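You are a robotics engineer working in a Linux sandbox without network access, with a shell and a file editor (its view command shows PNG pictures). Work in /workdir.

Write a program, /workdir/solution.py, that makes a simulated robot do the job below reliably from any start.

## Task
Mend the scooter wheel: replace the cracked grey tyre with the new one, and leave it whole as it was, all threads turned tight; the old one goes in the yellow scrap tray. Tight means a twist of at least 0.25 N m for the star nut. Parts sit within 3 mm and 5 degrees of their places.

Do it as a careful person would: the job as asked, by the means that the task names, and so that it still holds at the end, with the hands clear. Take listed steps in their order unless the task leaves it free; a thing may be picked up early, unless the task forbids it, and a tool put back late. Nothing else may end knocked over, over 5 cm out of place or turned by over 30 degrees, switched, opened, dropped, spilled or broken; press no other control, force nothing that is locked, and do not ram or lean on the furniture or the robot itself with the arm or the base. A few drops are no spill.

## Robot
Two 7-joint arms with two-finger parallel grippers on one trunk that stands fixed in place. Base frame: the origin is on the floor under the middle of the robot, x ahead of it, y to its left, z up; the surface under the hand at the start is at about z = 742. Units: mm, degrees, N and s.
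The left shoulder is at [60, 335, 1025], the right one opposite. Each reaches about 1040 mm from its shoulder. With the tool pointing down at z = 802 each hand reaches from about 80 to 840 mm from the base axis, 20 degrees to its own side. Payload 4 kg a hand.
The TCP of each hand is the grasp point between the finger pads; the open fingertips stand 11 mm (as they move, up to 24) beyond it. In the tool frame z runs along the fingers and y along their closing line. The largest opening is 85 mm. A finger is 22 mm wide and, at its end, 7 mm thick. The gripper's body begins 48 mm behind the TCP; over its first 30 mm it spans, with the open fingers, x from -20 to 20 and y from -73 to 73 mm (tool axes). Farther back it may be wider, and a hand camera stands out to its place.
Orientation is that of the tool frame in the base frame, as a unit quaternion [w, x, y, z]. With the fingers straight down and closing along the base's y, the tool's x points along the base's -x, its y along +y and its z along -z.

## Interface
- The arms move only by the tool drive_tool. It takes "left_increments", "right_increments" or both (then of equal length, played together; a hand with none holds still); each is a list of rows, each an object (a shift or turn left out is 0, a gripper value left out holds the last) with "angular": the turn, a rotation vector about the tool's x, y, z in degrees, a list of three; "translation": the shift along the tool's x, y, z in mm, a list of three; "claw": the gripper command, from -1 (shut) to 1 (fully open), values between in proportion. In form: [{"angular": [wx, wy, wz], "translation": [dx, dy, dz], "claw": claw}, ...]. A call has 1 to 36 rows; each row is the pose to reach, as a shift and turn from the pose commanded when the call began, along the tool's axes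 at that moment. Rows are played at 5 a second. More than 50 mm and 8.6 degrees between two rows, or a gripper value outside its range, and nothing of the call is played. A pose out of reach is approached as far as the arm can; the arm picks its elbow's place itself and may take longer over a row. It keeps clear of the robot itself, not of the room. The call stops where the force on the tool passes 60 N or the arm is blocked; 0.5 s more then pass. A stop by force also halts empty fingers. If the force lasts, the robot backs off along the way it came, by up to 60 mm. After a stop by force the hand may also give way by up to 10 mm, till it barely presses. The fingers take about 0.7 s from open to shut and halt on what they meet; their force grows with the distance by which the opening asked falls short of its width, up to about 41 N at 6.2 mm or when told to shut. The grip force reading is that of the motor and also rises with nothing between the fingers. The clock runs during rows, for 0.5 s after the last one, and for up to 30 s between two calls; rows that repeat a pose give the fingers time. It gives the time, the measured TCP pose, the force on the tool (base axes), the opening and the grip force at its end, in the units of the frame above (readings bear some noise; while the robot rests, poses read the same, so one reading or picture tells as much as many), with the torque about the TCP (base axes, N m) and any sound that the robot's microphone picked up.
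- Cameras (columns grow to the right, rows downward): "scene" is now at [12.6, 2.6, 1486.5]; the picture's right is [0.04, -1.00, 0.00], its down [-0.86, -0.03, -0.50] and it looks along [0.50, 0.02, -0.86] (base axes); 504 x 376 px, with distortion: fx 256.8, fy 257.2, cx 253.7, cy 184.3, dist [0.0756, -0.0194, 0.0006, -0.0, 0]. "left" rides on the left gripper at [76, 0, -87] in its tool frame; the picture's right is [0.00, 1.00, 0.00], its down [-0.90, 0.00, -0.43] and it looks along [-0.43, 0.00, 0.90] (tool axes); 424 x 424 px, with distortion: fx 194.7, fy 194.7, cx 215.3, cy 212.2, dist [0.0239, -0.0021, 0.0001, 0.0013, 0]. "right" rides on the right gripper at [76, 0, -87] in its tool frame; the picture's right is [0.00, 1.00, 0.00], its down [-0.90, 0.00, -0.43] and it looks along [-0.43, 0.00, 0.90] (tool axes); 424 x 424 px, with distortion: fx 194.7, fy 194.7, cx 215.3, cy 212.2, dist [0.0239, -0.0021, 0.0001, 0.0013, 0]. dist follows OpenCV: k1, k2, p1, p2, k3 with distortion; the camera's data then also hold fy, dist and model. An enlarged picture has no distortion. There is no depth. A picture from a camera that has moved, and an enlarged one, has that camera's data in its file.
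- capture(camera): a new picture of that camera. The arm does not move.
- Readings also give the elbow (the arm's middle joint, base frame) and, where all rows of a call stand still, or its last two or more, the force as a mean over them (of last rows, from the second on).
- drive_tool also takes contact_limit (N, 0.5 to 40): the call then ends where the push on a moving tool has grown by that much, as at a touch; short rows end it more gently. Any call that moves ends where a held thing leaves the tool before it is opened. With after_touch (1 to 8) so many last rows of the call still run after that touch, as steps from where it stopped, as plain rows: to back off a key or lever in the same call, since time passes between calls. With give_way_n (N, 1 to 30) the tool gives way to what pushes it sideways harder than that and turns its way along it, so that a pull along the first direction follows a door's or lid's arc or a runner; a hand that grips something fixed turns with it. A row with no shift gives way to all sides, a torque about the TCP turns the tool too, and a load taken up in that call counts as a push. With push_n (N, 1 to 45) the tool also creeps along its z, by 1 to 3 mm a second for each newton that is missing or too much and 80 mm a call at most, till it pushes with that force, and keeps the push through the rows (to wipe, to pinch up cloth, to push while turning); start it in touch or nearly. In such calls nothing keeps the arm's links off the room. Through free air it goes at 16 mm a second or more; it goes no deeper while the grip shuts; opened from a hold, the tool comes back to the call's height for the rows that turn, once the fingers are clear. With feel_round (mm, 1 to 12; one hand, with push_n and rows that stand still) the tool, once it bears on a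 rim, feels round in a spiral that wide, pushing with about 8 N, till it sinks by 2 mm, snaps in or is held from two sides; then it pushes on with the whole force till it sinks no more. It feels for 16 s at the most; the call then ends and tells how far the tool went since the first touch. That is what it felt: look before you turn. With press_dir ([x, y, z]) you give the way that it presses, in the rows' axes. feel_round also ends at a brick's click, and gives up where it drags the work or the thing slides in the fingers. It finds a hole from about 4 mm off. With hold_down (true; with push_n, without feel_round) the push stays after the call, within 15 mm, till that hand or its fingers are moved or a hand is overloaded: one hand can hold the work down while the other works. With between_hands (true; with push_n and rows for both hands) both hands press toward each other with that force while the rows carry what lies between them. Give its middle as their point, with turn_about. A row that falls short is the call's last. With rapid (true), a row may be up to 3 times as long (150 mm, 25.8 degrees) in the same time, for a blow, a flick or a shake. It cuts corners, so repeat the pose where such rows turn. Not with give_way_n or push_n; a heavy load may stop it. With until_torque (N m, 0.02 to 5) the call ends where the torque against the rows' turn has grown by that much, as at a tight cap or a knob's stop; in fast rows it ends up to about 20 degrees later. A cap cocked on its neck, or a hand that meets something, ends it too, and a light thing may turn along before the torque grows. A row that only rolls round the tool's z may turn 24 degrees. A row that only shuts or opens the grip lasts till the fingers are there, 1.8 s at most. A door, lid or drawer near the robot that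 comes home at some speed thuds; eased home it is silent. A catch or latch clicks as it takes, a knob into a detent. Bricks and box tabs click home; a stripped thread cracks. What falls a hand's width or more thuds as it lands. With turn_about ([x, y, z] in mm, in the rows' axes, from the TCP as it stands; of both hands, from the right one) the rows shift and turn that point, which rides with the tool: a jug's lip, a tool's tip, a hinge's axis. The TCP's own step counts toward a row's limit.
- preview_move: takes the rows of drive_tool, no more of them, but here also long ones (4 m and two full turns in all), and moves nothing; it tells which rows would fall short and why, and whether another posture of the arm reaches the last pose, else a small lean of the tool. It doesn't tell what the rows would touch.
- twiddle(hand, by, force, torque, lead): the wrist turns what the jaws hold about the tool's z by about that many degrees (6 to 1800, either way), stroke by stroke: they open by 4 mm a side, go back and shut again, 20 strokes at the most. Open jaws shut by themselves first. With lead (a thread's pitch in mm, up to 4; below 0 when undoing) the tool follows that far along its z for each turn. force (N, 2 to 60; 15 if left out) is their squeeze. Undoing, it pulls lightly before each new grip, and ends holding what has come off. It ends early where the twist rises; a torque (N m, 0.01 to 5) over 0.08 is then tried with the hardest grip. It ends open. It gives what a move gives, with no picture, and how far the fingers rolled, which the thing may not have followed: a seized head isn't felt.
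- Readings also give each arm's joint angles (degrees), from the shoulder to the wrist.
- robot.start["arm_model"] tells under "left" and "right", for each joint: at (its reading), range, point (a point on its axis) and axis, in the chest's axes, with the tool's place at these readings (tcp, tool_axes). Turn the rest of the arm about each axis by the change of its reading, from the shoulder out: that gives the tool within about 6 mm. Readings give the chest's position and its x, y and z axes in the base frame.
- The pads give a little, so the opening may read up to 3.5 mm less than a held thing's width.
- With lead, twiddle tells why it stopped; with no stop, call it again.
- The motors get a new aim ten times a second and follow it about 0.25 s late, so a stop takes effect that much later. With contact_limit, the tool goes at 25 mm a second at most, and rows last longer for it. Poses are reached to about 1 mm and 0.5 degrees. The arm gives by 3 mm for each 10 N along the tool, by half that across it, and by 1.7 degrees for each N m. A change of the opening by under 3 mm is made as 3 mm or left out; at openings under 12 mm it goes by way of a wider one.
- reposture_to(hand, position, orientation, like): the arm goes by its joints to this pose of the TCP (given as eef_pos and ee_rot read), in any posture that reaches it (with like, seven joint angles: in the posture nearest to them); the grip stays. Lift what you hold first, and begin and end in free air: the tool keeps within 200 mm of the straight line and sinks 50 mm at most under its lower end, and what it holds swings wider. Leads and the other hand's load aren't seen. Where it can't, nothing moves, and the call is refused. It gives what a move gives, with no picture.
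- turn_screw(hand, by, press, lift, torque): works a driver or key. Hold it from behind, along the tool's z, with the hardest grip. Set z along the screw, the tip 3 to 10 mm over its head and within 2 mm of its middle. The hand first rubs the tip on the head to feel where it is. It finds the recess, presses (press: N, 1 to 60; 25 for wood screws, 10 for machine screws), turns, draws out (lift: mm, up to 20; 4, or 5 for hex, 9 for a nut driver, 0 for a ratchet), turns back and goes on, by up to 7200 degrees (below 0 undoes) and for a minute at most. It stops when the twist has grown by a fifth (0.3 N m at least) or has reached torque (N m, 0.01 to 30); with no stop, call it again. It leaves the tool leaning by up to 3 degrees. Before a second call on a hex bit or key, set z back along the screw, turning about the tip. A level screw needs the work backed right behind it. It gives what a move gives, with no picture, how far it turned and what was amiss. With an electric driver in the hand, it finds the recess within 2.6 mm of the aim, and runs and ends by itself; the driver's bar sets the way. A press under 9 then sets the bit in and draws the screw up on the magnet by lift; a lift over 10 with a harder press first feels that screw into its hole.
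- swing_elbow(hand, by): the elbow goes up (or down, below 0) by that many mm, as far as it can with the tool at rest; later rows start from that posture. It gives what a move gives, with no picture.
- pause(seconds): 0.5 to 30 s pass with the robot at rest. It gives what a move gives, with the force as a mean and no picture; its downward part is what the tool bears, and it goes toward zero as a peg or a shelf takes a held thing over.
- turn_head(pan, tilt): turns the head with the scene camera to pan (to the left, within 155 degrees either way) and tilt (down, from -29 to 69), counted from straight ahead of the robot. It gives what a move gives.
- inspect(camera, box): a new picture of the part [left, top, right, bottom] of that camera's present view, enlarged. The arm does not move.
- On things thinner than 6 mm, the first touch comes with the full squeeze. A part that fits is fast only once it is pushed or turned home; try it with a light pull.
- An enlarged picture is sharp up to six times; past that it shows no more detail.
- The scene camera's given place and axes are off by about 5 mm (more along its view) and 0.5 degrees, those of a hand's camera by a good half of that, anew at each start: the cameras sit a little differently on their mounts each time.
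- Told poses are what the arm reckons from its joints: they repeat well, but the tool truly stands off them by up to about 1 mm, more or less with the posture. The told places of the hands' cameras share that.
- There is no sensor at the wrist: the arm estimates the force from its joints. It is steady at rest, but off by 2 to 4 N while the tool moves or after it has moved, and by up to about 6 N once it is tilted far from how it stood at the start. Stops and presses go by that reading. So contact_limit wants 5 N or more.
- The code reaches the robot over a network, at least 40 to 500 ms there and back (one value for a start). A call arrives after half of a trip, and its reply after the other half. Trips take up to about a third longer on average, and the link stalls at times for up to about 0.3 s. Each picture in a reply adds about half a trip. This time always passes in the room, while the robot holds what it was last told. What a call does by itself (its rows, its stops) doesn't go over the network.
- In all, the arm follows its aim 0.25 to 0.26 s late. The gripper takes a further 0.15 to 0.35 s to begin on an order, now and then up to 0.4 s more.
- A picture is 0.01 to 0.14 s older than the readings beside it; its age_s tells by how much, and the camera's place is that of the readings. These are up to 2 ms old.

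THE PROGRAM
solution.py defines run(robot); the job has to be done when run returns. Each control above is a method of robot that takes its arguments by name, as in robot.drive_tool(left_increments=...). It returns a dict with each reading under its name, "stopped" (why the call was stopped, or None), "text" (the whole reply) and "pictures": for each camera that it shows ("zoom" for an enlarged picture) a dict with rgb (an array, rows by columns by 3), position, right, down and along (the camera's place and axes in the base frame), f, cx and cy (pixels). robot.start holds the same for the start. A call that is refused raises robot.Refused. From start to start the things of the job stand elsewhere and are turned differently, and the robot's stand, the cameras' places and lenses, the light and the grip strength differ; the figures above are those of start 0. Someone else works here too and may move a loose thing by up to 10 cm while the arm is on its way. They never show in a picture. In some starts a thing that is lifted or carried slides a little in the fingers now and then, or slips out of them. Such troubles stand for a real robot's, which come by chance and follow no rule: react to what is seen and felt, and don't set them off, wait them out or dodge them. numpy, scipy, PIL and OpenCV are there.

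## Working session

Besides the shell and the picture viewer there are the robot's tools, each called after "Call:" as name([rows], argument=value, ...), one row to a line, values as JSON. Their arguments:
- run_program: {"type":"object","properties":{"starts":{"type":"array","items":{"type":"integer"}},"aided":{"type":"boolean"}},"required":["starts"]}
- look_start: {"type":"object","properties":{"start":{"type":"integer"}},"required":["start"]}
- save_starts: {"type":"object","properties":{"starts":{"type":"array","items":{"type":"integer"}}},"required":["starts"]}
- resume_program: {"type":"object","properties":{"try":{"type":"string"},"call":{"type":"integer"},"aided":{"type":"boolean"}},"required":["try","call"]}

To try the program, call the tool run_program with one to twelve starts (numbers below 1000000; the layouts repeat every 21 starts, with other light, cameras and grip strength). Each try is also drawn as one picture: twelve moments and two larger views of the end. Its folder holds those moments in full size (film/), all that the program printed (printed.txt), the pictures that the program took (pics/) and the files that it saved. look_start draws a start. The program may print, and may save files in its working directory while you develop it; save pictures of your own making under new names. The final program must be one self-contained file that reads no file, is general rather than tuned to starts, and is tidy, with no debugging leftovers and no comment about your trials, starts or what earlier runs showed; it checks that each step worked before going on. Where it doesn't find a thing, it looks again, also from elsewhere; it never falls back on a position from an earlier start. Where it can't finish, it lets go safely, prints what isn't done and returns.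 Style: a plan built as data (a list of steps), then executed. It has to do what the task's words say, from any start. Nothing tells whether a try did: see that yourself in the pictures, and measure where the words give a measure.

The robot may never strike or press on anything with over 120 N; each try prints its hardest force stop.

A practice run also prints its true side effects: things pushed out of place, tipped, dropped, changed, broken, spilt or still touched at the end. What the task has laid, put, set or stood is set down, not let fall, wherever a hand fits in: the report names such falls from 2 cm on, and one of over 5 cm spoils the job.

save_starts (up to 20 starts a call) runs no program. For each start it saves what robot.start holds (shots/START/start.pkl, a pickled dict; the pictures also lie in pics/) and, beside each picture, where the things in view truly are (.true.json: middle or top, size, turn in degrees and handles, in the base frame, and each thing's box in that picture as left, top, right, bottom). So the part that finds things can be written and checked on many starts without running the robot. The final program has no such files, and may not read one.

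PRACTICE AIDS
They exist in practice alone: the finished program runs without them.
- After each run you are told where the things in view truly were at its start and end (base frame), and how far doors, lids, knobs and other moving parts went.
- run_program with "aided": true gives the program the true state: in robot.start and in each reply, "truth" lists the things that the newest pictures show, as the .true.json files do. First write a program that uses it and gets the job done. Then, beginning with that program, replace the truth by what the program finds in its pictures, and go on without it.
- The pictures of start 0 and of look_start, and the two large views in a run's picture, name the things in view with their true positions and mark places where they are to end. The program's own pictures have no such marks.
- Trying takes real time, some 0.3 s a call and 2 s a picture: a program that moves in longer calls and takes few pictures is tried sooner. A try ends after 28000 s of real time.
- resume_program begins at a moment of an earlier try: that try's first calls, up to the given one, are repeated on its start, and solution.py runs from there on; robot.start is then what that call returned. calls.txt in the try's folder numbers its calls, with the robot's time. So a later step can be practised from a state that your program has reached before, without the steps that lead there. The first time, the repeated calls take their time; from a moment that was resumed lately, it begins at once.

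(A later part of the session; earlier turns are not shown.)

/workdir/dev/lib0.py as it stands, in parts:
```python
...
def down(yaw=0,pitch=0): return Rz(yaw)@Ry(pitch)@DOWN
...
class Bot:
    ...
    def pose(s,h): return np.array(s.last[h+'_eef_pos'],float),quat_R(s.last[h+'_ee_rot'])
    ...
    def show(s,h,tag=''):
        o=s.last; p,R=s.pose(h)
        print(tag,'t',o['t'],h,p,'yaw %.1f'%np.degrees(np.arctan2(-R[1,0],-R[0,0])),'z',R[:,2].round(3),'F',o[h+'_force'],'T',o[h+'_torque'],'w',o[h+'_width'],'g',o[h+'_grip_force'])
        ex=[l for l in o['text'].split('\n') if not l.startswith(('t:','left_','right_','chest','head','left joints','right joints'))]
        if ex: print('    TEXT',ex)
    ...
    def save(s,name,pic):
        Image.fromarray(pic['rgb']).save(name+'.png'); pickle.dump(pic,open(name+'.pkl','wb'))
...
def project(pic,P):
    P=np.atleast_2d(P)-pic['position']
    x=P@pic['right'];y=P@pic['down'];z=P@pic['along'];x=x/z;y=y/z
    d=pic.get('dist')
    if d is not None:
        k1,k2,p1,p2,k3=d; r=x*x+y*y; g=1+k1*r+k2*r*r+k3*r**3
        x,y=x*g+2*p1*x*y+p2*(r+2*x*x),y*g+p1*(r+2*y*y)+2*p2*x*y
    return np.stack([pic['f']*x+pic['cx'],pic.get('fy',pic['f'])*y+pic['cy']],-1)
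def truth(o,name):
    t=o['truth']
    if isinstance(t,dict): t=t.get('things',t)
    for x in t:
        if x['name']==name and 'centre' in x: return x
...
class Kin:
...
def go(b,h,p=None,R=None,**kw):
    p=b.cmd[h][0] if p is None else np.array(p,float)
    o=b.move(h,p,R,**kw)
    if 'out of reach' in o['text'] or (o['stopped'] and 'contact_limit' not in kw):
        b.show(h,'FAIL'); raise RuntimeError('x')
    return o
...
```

Call:
resume_program(try="008_start0", call=147, aided=true)

```text
start 0: the program ran to its end; ended at 565 s after 89 calls; force stops 0; side effects: none; picture: runs/009_start0/film.png
truly, at the start (base frame, mm): new tyre middle [521.0, 294.0, 764.0], turned -161.0 degrees; outer rim half middle [660.0, 45.0, 820.0], turned -87.0 degrees; brake disc middle [660.0, 45.0, 850.0], turned -87.0 degrees; star nut middle [660.0, 45.0, 870.0], turned -87.0 degrees; cracked grey tyre middle [660.0, 45.0, 797.0], turned -87.0 degrees; yellow scrap tray top [669.0, -305.0, 746.0], turned 93.0 degrees; yellow scrap tray middle [669.0, -305.0, 757.0], turned -87.0 degrees
truly, at the end (base frame, mm): inner rim half middle [660.0, 45.0, 785.0], turned -87.0 degrees; new tyre middle [660.0, 45.0, 797.0], turned -161.0 degrees; outer rim half middle [374.0, 4.0, 765.0], turned -87.0 degrees; brake disc middle [350.0, 420.0, 750.0], turned -89.0 degrees; star nut middle [351.0, 199.0, 754.0], turned -117.0 degrees; cracked grey tyre middle [670.0, -303.0, 768.0], turned -115.0 degrees; yellow scrap tray top [670.0, -305.0, 746.0], turned 93.0 degrees; yellow scrap tray middle [670.0, -305.0, 757.0], turned -87.0 degrees
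   TRUTH outer rim half [400.0, 50.0, 765.0] -87.0 0
table 85 (np.float64(753.5), -0.2)
table 65 (np.float64(760.1), 0.7)
table 55 (np.float64(762.3), 0.7)
table 44 (np.float64(764.5), 0.3)
table 40 (np.float64(765.0), 0.8)
table 34 (np.float64(765.6), 1.0)
table 28 (np.float64(766.3), 0.4)
table 0 (np.float64(766.4), 1.0)
rim 85 (np.float64(798.0), -0.3)
rim 65 (np.float64(804.6), -0.2)
rim 55 (np.float64(807.0), 2.1)
rim 50 (np.float64(802.4), 2.2)
rim 46 (np.float64(803.1), 0.7)
rim 0 (np.float64(795.1), 1.2)
   TRUTH outer rim half [374.0, 4.0, 765.0] -87.0 0
   TRUTH outer rim half [374.0, 4.0, 765.0] -87.0 0
pre t 520.2 left [373.8   3.8 800.2] yaw 154.0 z [ 0.003  0.003 -1.   ] F [-0.2, 0.5, 1.3] T [-0.09, 0.0, -0.07] w 64.8 g 0.0
grip 801 t 522.2 left [373.7   3.8 800.2] yaw 154.0 z [ 0.003  0.003 -1.   ] F [-0.3, -0.4, 1.0] T [0.12, -0.07, -0.06] w 40.0 g 40.7
   TRUTH outer rim half [374.0, 4.0, 765.0] -87.0 0
pre t 528.2 left [373.4   4.3 798.8] yaw 154.0 z [ 0.001  0.004 -1.   ] F [-0.2, -0.2, 0.7] T [-0.13, -0.06, 0.01] w 65.5 g 0.0
grip 799 t 529.8 left [373.2   4.1 798.7] yaw 154.0 z [ 0.     0.002 -1.   ] F [-0.2, -0.7, 0.7] T [-0.01, -0.13, -0.03] w 40.0 g 40.9
   TRUTH outer rim half [374.0, 4.0, 765.0] -87.0 0
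pre t 535.9 left [373.4   3.9 796.7] yaw 154.0 z [ 0.001  0.004 -1.   ] F [-0.5, -0.4, 0.9] T [-0.05, -0.07, -0.12] w 65.5 g 0.0
grip 797 t 538.0 left [373.6   4.3 796.9] yaw 154.0 z [ 0.003  0.003 -1.   ] F [-1.1, -0.1, 1.3] T [0.18, -0.23, -0.05] w 40.0 g 40.9
   TRUTH outer rim half [374.0, 4.0, 765.0] -87.0 0
pre t 543.9 left [373.3   4.5 795.8] yaw 154.0 z [ 0.001  0.004 -1.   ] F [0.0, 0.5, 0.0] T [-0.19, -0.12, -0.16] w 65.5 g 0.0
grip 796 t 545.9 left [373.3   4.5 796.1] yaw 154.0 z [ 0.003  0.003 -1.   ] F [-0.3, 1.3, 0.3] T [-0.36, -0.09, -0.22] w 40.0 g 41.2
   TRUTH outer rim half [374.0, 4.0, 765.0] -87.0 0
pre t 551.9 left [373.4   4.3 794.3] yaw 154.0 z [ 0.001  0.004 -1.   ] F [-0.2, -0.5, 0.0] T [-0.11, -0.03, -0.09] w 65.5 g 0.0
grip 795 t 553.9 left [373.5   4.4 794.6] yaw 153.9 z [ 0.003  0.003 -1.   ] F [-0.8, -0.4, 0.4] T [0.05, -0.17, -0.08] w 40.0 g 40.5
   TRUTH outer rim half [374.0, 4.0, 765.0] -87.0 0
pre t 560.1 left [373.4   4.2 793.3] yaw 153.9 z [ 0.001  0.004 -1.   ] F [0.2, -0.4, 0.5] T [0.04, 0.02, -0.07] w 65.5 g 0.0
grip 794 t 562.3 left [373.6   4.4 793.6] yaw 154.0 z [ 0.003  0.003 -1.   ] F [0.2, 0.4, -0.2] T [-0.09, 0.04, -0.07] w 40.0 g 39.9
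```

```bash
cd /workdir && cat $(ls -d runs/* | tail -1)/printed.txt | cut -c1-330 | sed 's/the commanded pose now.*//' | head -19
```

```text
   TRUTH outer rim half [400.0, 50.0, 765.0] -87.0 0
table 85 (np.float64(753.5), -0.2)
table 65 (np.float64(760.1), 0.7)
table 55 (np.float64(762.3), 0.7)
table 44 (np.float64(764.5), 0.3)
table 40 (np.float64(765.0), 0.8)
table 34 (np.float64(765.6), 1.0)
table 28 (np.float64(766.3), 0.4)
table 0 (np.float64(766.4), 1.0)
rim 85 (np.float64(798.0), -0.3)
rim 65 (np.float64(804.6), -0.2)
rim 55 (np.float64(807.0), 2.1)
rim 50 (np.float64(802.4), 2.2)
rim 46 (np.float64(803.1), 0.7)
rim 0 (np.float64(795.1), 1.2)
   TRUTH outer rim half [374.0, 4.0, 765.0] -87.0 0
   TRUTH outer rim half [374.0, 4.0, 765.0] -87.0 0
pre t 520.2 left [373.8   3.8 800.2] yaw 154.0 z [ 0.003  0.003 -1.   ] F [-0.2, 0.5, 1.3] T [-0.09, 0.0, -0.07] w 64.8 g 0.0
grip 801 t 522.2 left [373.7   3.8 800.2] yaw 154.0 z [ 0.003  0.003 -1.   ] F [-0.3, -0.4, 1.0] T [0.12, -0.07, -0.06] w 40.0 g 40.7
```

```bash
cd /workdir && cat > dev/geo.py <<'E'
import sys; sys.path.insert(0,'/workdir/dev')
from lib0 import *
def L(r,n):
    import glob
    return pickle.load(open(glob.glob(f'/workdir/runs/{r:03d}_*/{n}.pkl')[0],'rb'))
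def ortho(pic,c,z,half,n=560):
    a=np.linspace(-half,half,n); X,Y=np.meshgrid(a,-a)
    P=np.stack([c[0]+X,c[1]+Y,0*X+z],-1).reshape(-1,3)
    uv=project(pic,P).reshape(n,n,2).astype(np.float32)
    im=cv2.remap(pic['rgb'],uv[...,0],uv[...,1],cv2.INTER_CUBIC)
    im=(255*(im/255.)**0.7).astype(np.uint8)
    st=10 if half>40 else 5
    for v in np.arange(-200,201,st):
        for w in np.arange(-200,201,st):
            if abs(v)<half and abs(w)<half:
                cv2.circle(im,(int(round((v+half)/2/half*(n-1))),int(round((w+half)/2/half*(n-1)))),2 if v%50==0 and w%50==0 else 1,(0,255,0),-1)
    return im
if __name__=='__main__':
    ims=[ortho(L(5,'nutheldz'),(660,45),928,30),ortho(L(5,'disctablez'),(351,420),744,70),ortho(L(5,'rimtablez'),(401,50),767,100),
     ortho(L(5,'new'),(521,294),786,120),ortho(L(5,'open'),(660,45),819,120),ortho(L(7,'old5'),(669,-305),772,150)]
    Image.fromarray(np.vstack([np.hstack(ims[:3]),np.hstack(ims[3:])])).save('/tmp/t.png')
E
python dev/geo.py
```

```text
(no output)
```

View /tmp/t.png

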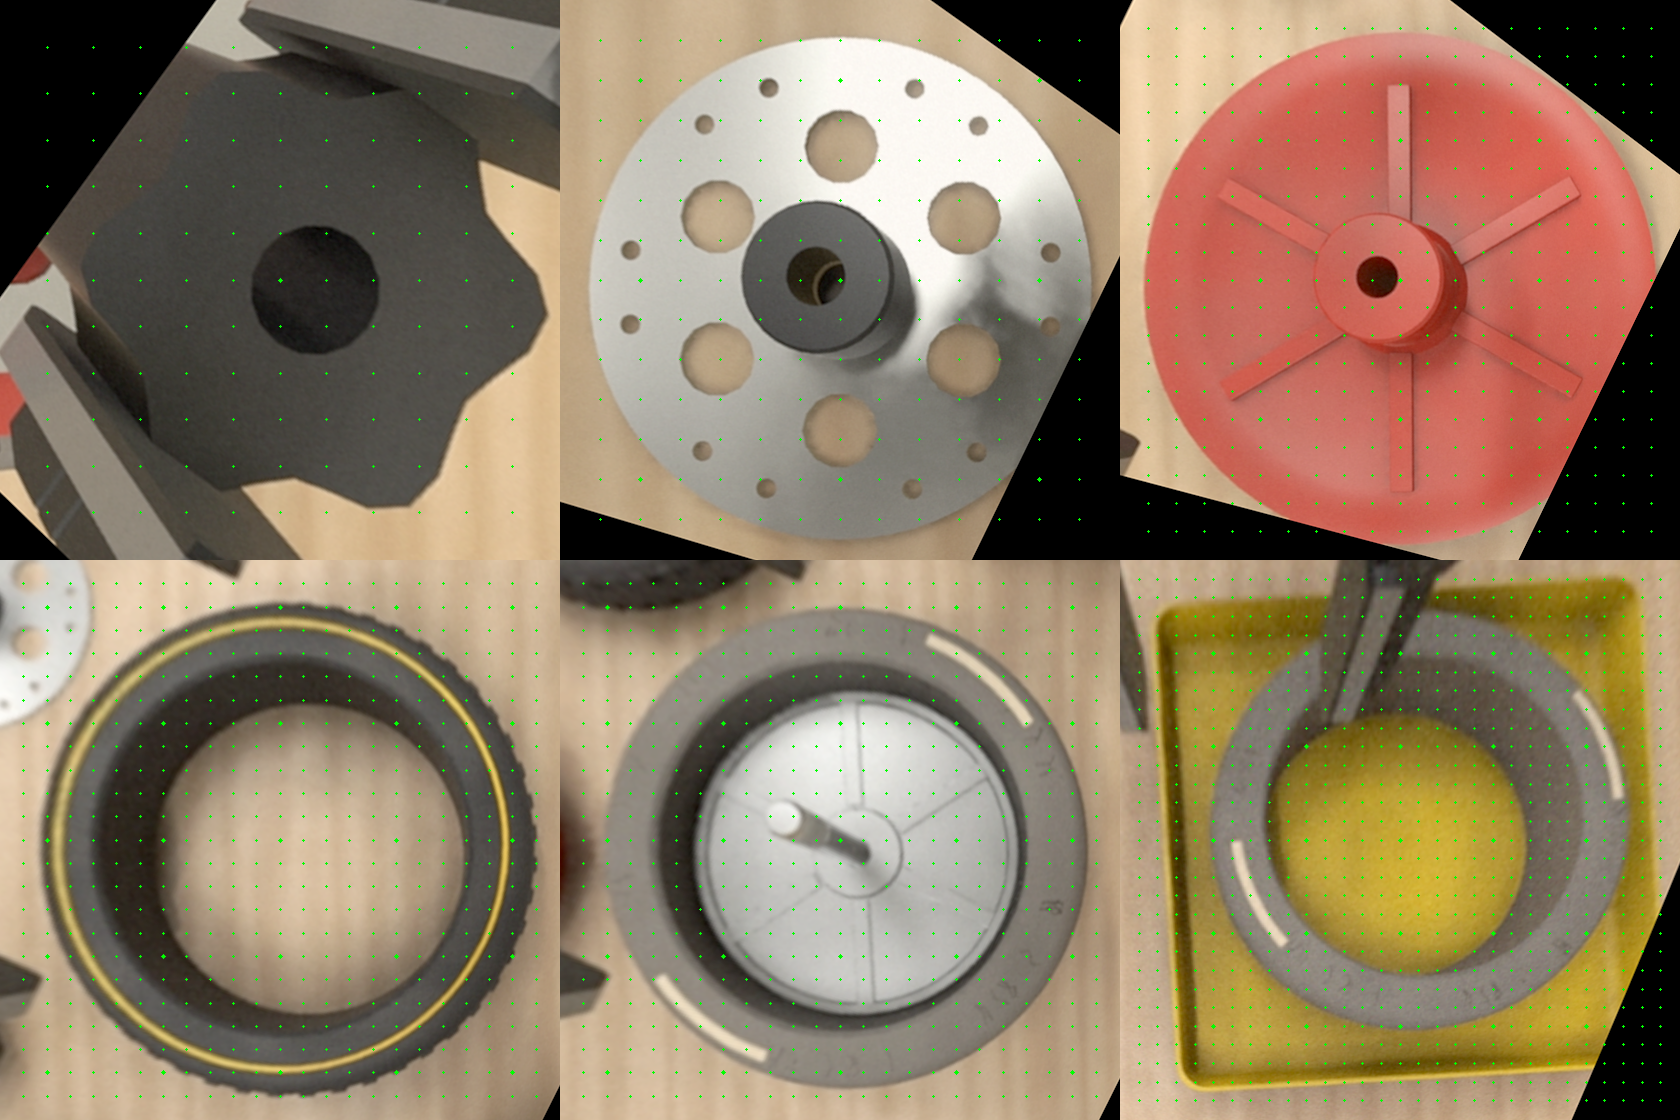

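```bash
cd /workdir && cat dev/lib0.py > solution.py; cat >> solution.py <<'E'
def run(robot):
    np.set_printoptions(suppress=True)
    b=Bot(robot); h='left'
    K={x:Kin(robot.start,x) for x in ('left','right')}
    G=lambda *a,**k: go(b,h,*a,**k)
    Z=np.array([0,0,1.])
    data=[]
    def shot(name,P,r,top):
        p,R=b.pose(h)
        pic=robot.capture(camera=h)['pictures'][h]
        a=np.linspace(0,6.28,24); C=np.vstack([P+np.stack([r*np.cos(a),r*np.sin(a),0*a+z],1) for z in (top/2,top)])
        uv=project(pic,C); c=(uv.min(0)+uv.max(0))/2; s=max((uv.max(0)-uv.min(0)).max()/2+4,36)
        o=robot.inspect(camera=h,box=[int(v) for v in np.clip(np.r_[c-s,c+s],0,424)])
        data.append(dict(name=name,P=P,pic=o['pictures']['zoom'],full=pic,p=p,R=R,w=b.last[h+'_width'],hand=h,keys=list(o.keys())))
    for name,P,r,top in [('tyre',[521,294,742],112,44),('rim',[400,50,742],90,45),('nut',[351,199,742],35,24),('disc',[350,420,742],64,16),('open',[660,45,775],112,44)]:
        P=np.array(P,float); az=np.degrees(np.arctan2(P[1]-330,P[0]-60))
        G(b.cmd[h][0]*[1,1,0]+930*Z); G(P*[1,1,0]+930*Z,down(az+180))
        for dy,dz in [(-120,30),(-60,110),(0,30),(60,110),(120,30)]:
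            G(P+(top+dz+(50 if name=='open' else 0))*Z,down(az+180+dy),hold=3,astep=8.5)
            t=truth(robot.capture(camera=h),{'rim':'outer rim half','nut':'star nut','disc':'brake disc','tyre':'new tyre','open':'cracked grey tyre'}[name]); print(t['name'],t['centre'],t['yaw'])
            if np.linalg.norm(P[:2]-t['centre'][:2])>5:
                P=np.array([*t['centre'][:2],P[2]]); G(P+(top+dz)*Z,hold=3)
            shot(name,P,r,top); data[-1]['yaw']=t['yaw']
        if name=='disc':
            G(P+25*Z); G(P+5*Z,step=1,contact_limit=7); b.show(h,'disc touch');G(P+25*Z)
    pickle.dump(data,open('data.pkl','wb')); print(data[0]['keys'])
E
```

```text
(no output)
```

Call:
resume_program(try="005_start0", call=85, aided=true)

```text
start 0: the program ran to its end; ended at 460 s after 114 calls; force stops 0; side effects: none; picture: runs/010_start0/film.png
truly, at the start (base frame, mm): new tyre middle [521.0, 294.0, 764.0], turned -161.0 degrees; outer rim half middle [660.0, 45.0, 820.0], turned -87.0 degrees; brake disc middle [660.0, 45.0, 850.0], turned -87.0 degrees; star nut middle [660.0, 45.0, 870.0], turned -87.0 degrees; cracked grey tyre middle [660.0, 45.0, 797.0], turned -87.0 degrees; yellow scrap tray top [669.0, -305.0, 746.0], turned 93.0 degrees; yellow scrap tray middle [669.0, -305.0, 757.0], turned -87.0 degrees
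truly, at the end (base frame, mm): inner rim half middle [660.0, 45.0, 785.0], turned -87.0 degrees; new tyre middle [521.0, 294.0, 764.0], turned -161.0 degrees; outer rim half middle [400.0, 50.0, 765.0], turned -87.0 degrees; brake disc middle [350.0, 420.0, 750.0], turned -89.0 degrees; star nut middle [324.0, 154.0, 754.0], turned -119.0 degrees; cracked grey tyre middle [660.0, 45.0, 797.0], turned -87.0 degrees; yellow scrap tray top [669.0, -305.0, 746.0], turned 93.0 degrees; yellow scrap tray middle [669.0, -305.0, 757.0], turned -87.0 degrees; leaflet middle [814.0, 437.0, 875.0], turned -99.0 degrees
new tyre [521.0, 294.0, 764.0] -161.0
new tyre [521.0, 294.0, 764.0] -161.0
new tyre [521.0, 294.0, 764.0] -161.0
new tyre [521.0, 294.0, 764.0] -161.0
new tyre [521.0, 294.0, 764.0] -161.0
outer rim half [400.0, 50.0, 765.0] -87.0
outer rim half [400.0, 50.0, 765.0] -87.0
outer rim half [400.0, 50.0, 765.0] -87.0
outer rim half [400.0, 50.0, 765.0] -87.0
outer rim half [400.0, 50.0, 765.0] -87.0
star nut [324.0, 154.0, 754.0] -119.0
star nut [324.0, 154.0, 754.0] -119.0
star nut [324.0, 154.0, 754.0] -119.0
star nut [324.0, 154.0, 754.0] -119.0
star nut [324.0, 154.0, 754.0] -119.0
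brake disc [350.0, 420.0, 750.0] -89.0
brake disc [350.0, 420.0, 750.0] -89.0
brake disc [350.0, 420.0, 750.0] -89.0
brake disc [350.0, 420.0, 750.0] -89.0
brake disc [350.0, 420.0, 750.0] -89.0
disc touch t 431.0 left [350.1 420.2 755.4] yaw -42.7 z [-0.003  0.003 -1.   ] F [-0.5, -0.5, 1.4] T [-0.06, -0.09, 0.07] w 85.2 g 0.2
    TEXT ["stopped in row 15 (left hand): the force on the tool changed by as much as was asked; the commanded pose now lies on the row's line, as far along as the tool got"]
cracked grey tyre [660.0, 45.0, 797.0] -87.0
cracked grey tyre [660.0, 45.0, 797.0] -87.0
cracked grey tyre [660.0, 45.0, 797.0] -87.0
cracked grey tyre [660.0, 45.0, 797.0] -87.0
cracked grey tyre [660.0, 45.0, 797.0] -87.0
['stopped', 'text', '1.25 times; it has an f, cx and cy of its own', 'truth', 'pictures']
```

```bash
cd /workdir && cat > dev/p1_core.py <<'E'
"""Change the tyre of a scooter wheel that is stacked on an upright axle.

Units are mm, degrees and N, in the robot's base frame. A part's own frame has its origin in
the middle of its underside and z along its bore.
"""
from collections import namedtuple
from dataclasses import dataclass, field

import cv2
import numpy as np
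from scipy import ndimage
from scipy.spatial.transform import Rotation

UP = np.array([0.0, 0.0, 1.0])
norm = np.linalg.norm


class Trouble(Exception):
    """A step did not come out as it should."""


# ---------------------------------------------------------------- geometry

def turn(vector):
    return Rotation.from_rotvec(vector, degrees=True).as_matrix()


def turn_vector(matrix):
    return Rotation.from_matrix(matrix).as_rotvec(degrees=True)


def heading(angle):
    a = np.radians(angle)
    return np.stack([np.cos(a), np.sin(a), np.zeros_like(a)], -1)


def bearing(vector):
    return float(np.degrees(np.arctan2(vector[1], vector[0])))


def wrap(angle, period=360.0):
    return (angle + period / 2) % period - period / 2


def at_height(point, z):
    return np.array([point[0], point[1], z], float)


def apart(a, b):
    """Level distance between points."""
    return norm(np.asarray(a)[..., :2] - np.asarray(b)[..., :2], axis=-1)


def fingers_down(yaw):
    return turn(yaw * UP) @ np.diag([-1.0, 1.0, -1.0])


class Pose:
    def __init__(self, p, R=None):
        self.p = np.array(p, float)
        self.R = np.eye(3) if R is None else R

    def __matmul__(self, other):
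        return Pose(self.p + self.R @ other.p, self.R @ other.R)

    def __call__(self, points):
        return np.asarray(points, float) @ self.R.T + self.p

    def inverse(self):
        return Pose(-self.R.T @ self.p, self.R.T)

    def shifted(self, by):
        return Pose(self.p + by, self.R)

    def at_height(self, z):
        return Pose(at_height(self.p, z), self.R)

    def nudged(self, by):
        """Shifted by by[:3] and turned by by[3:6], both in the outer axes."""
        return Pose(self.p + by[:3], turn(by[3:6]) @ self.R)

    @property
    def yaw(self):
        return bearing(self.R[:, 0])

    @property
    def tilt(self):
        return float(np.degrees(np.arccos(np.clip(self.R[2, 2], -1, 1))))


def level(p, yaw=0.0):
    return Pose(p, turn(yaw * UP))

E
cat > dev/fitgeo.py <<'E'
import sys; sys.path.insert(0,'/workdir/dev')
from p1_core import *
import pickle
from lib0 import project
from PIL import Image
from scipy.optimize import least_squares
np.set_printoptions(suppress=True,precision=2,linewidth=200)
D=pickle.load(open('/workdir/runs/010_start0/data.pkl','rb'))
def cam(d,m):
    p=dict(d['pic']); Rm=turn(d['R']@m[3:6])
    p['position']=p['position']+d['R']@m[:3]
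    for k in ('right','down','along'): p[k]=Rm@p[k]
    p['f']=p['f']*(1+m[6]/100)
    return p
def ring(r,z,c=(0,0,0),n=60):
    h=heading(np.arange(n)*360/n); return h*r+UP*z+c,h
def cat(*a): return np.vstack([x[0] for x in a]),np.vstack([x[1] for x in a])
def disc(g): return cat(ring(g[0],2,n=120),*[ring(g[1],2,heading(60*k)*g[2],20) for k in range(6)],*[ring(g[3],2,heading(60*k+s*g[5])*g[4],8) for k in range(6) for s in (-1,1)],ring(g[6],16,n=30),ring(g[7],g[8],n=40))
def match(pic,P,N,S):
    uv=project(pic,P); t=project(pic,P+np.cross(UP,N)*0.1)-uv; t/=norm(t,axis=1)[:,None]; n=t[:,::-1]*[1,-1]
    s=np.arange(-S,S+.01,0.1); q=(uv[:,None]+n[:,None]*s[None,:,None]).astype(np.float32)
    im=cv2.GaussianBlur(pic['rgb'].astype(np.float32),(0,0),1)
    pr=cv2.remap(im,q[...,0],q[...,1],cv2.INTER_CUBIC); g=norm(ndimage.gaussian_filter1d(pr,5,axis=1,order=1,mode='nearest'),axis=2)*10
    k=g.argmax(1); ok=(g.max(1)>3)&(k>8)&(k<len(s)-9)&(uv.min(1)>S+1)&(uv.max(1)<423-S)
    return uv+n*s[k][:,None],n,ok
if __name__=='__main__':
    ds=[d for d in D if d['name']=='disc']
    x=np.r_[np.zeros(7),350,420,-89, 60,8.7,34,2.3,51,20,7,17,15]; x[:3]=[-3,0,6]
    def pts(x):
        P,N=disc(x[10:]); T=level([x[7],x[8],742],x[9]); return T(P),N@T.R.T
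    for fs in (100,0.01):
      for S in (10,8,5,3,2.5,2.5):
        P,N=pts(x); M=[match(cam(d,x),P,N,S) for d in ds]
        def res(x):
            P,N=pts(x); return np.r_[np.concatenate([((project(cam(d,x),P)-q)*n).sum(1)[ok] for d,(q,n,ok) in zip(ds,M)]),np.ones(50)*x[6]*fs]
        r=least_squares(res,x,loss='cauchy',f_scale=S/4); x=r.x
      print(S,np.median(abs(r.fun)),x)
    ims=[]
    for d,(q,n,ok) in zip(ds,M):
        def res(e):
            P,N=pts(x); return ((project(cam(d,x),P+e)-q)*n).sum(1)[ok]
        r=least_squares(res,np.zeros(3),loss='cauchy',f_scale=0.5); print(r.x,np.median(abs(r.fun)),d['R'].T@(d['pic']['position']-d['p']))
    np.save('/tmp/m.npy',x[:7])
E
python dev/fitgeo.py
```

```text
2.5 0.19324424553011904 [ -6.73 -19.14   7.8    0.13   0.11 -14.08  -0.   350.43 420.42 -74.56  59.95   8.77  33.96   2.32  50.95  20.     6.45  16.87  14.91]
2.5 0.19234507882457558 [ -6.12 -16.51   7.99   0.13   0.09 -11.96  -0.22 350.43 420.4  -76.68  60.02   8.78  34.     2.33  51.02  20.     6.45  16.89  14.9 ]
[-0.09 -0.12  0.13] 0.12252537474398738 [ 76.84   1.28 -87.79]
[-0.01  0.02  0.  ] 0.12749972315911354 [ 76.51   1.36 -87.6 ]
[-0.01  0.05 -0.04] 0.1108631519451019 [ 76.9    1.05 -87.67]
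[ 0.02  0.01 -0.02] 0.12822444825991103 [ 76.88   1.03 -87.72]
[ 0.12 -0.1  -0.1 ] 0.14844696895131645 [ 76.7    1.23 -87.62]
```

```bash
cd /workdir && sed -i 's/np.ones(50)\*x\[6\]\*fs\]/np.ones(50)*x[6]*fs,x[5]*5]/; s/for fs in (100,0.01)/for fs in (100,)/' dev/fitgeo.py && python dev/fitgeo.py | head -1 && cat > dev/fitgeo2.py <<'E'
from fitgeo import *
m=np.load('/tmp/m.npy')
def fit(name,model,x0,z0,ranges=(8,5,3,2.5,2.5),vis=None):
    ds=[d for d in D if d['name']==name]; x=np.array(x0,float)
    def pts(x):
        P,N=model(x[3:]); T=level([x[0],x[1],z0],x[2]); return T(P),N@T.R.T
    for S in ranges:
        P,N=pts(x); M=[match(cam(d,m),P,N,S) for d in ds]
        def res(x):
            P,N=pts(x); return np.r_[np.concatenate([((project(cam(d,m),P)-q)*n).sum(1)[ok] for d,(q,n,ok) in zip(ds,M)]),(x-x0)*0.1]
        r=least_squares(res,x,loss='cauchy',f_scale=S/4); x=r.x
    print(name,np.median(abs(r.fun)),x); return x
def ribs(w,z):
    r=np.linspace(28,68,12); out=[]
    for k in range(6):
        for s in (-1,1): out.append((heading(60*k)*r[:,None]+s*w*heading(60*k+90)+UP*z,np.tile(s*heading(60*k+90),(12,1))))
    return cat(*out)
xr=fit('rim',lambda g:cat(ring(g[0],g[1],n=150),ring(g[2],g[3],n=30),ring(g[4],g[5]),ribs(g[6],g[7])),[400,50,-87,88,25,6.5,45,20,44,3.5,27],742)
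def star(g):
    a=np.arange(120)*3.+1.5; f=lambda a:heading(a)*np.interp(abs(wrap(a,60)),[0,5,10,15,20,25,30],g)[:,None]
    t=f(a+.1)-f(a-.1); n=np.cross(t,UP); return f(a)+24*UP,n/norm(n,axis=1)[:,None]
xn=fit('nut',lambda g:cat(star(g[:7]),ring(g[7],g[8])),[324,154,-119,22,21.7,21.2,20.5,19.7,18.8,18,6,24],742,(20,10,5,3,3))
xt=fit('tyre',lambda g:cat(ring(g[0],g[1],n=150),ring(g[2],g[3],n=150)),[521,294,0,92,43,95,43],742,(2.5,2.5,2.5,2.5))
# polar strips: radius vs height, from several views
rows=[]
for name,c,zs in [('tyre',xt,(786,764,742)),('open',(660,45),(819,797))]:
  for z in zs:
    st=[]
    for d in [d for d in D if d['name']==name][1:3]:
        a=np.arange(0,360,0.5); r=np.arange(65,115,0.25)
        P=heading(a)[None]*r[:,None,None]+[c[0],c[1],z]
        uv=project(cam(d,m),P.reshape(-1,3)).reshape(len(r),len(a),2).astype(np.float32)
        im=cv2.remap(d['pic']['rgb'],uv[...,0],uv[...,1],cv2.INTER_CUBIC); im=(255*(im/255.)**0.6).astype(np.uint8)
        im[::20,::8]=(0,255,0); im[0]=255; im[140,::2]=(255,0,0); st.append(im)
    rows.append(np.hstack(st))
Image.fromarray(np.vstack(rows)).save('/tmp/t.png')
E
cd dev && python fitgeo2.py
```

```text
2.5 0.19670550441990098 [ -4.56  -1.44   7.7    0.17   0.15  -0.03  -0.   350.42 420.31 -88.61  59.97   8.77  33.97   2.32  50.97  20.     6.45  16.87  14.94]
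rim 0.2925278505156118 [400.43  49.4  -86.57  87.91  24.79   6.35  45.16  19.03  45.08   3.62  25.24]
nut 0.31009045361754095 [ 323.91  153.91 -118.53   22.98   22.3    21.82   20.5    19.51   18.85   18.37    6.21   24.1 ]
tyre 0.2437621419784506 [521.16 293.8   23.83 102.8   40.98 106.51  38.28]
```

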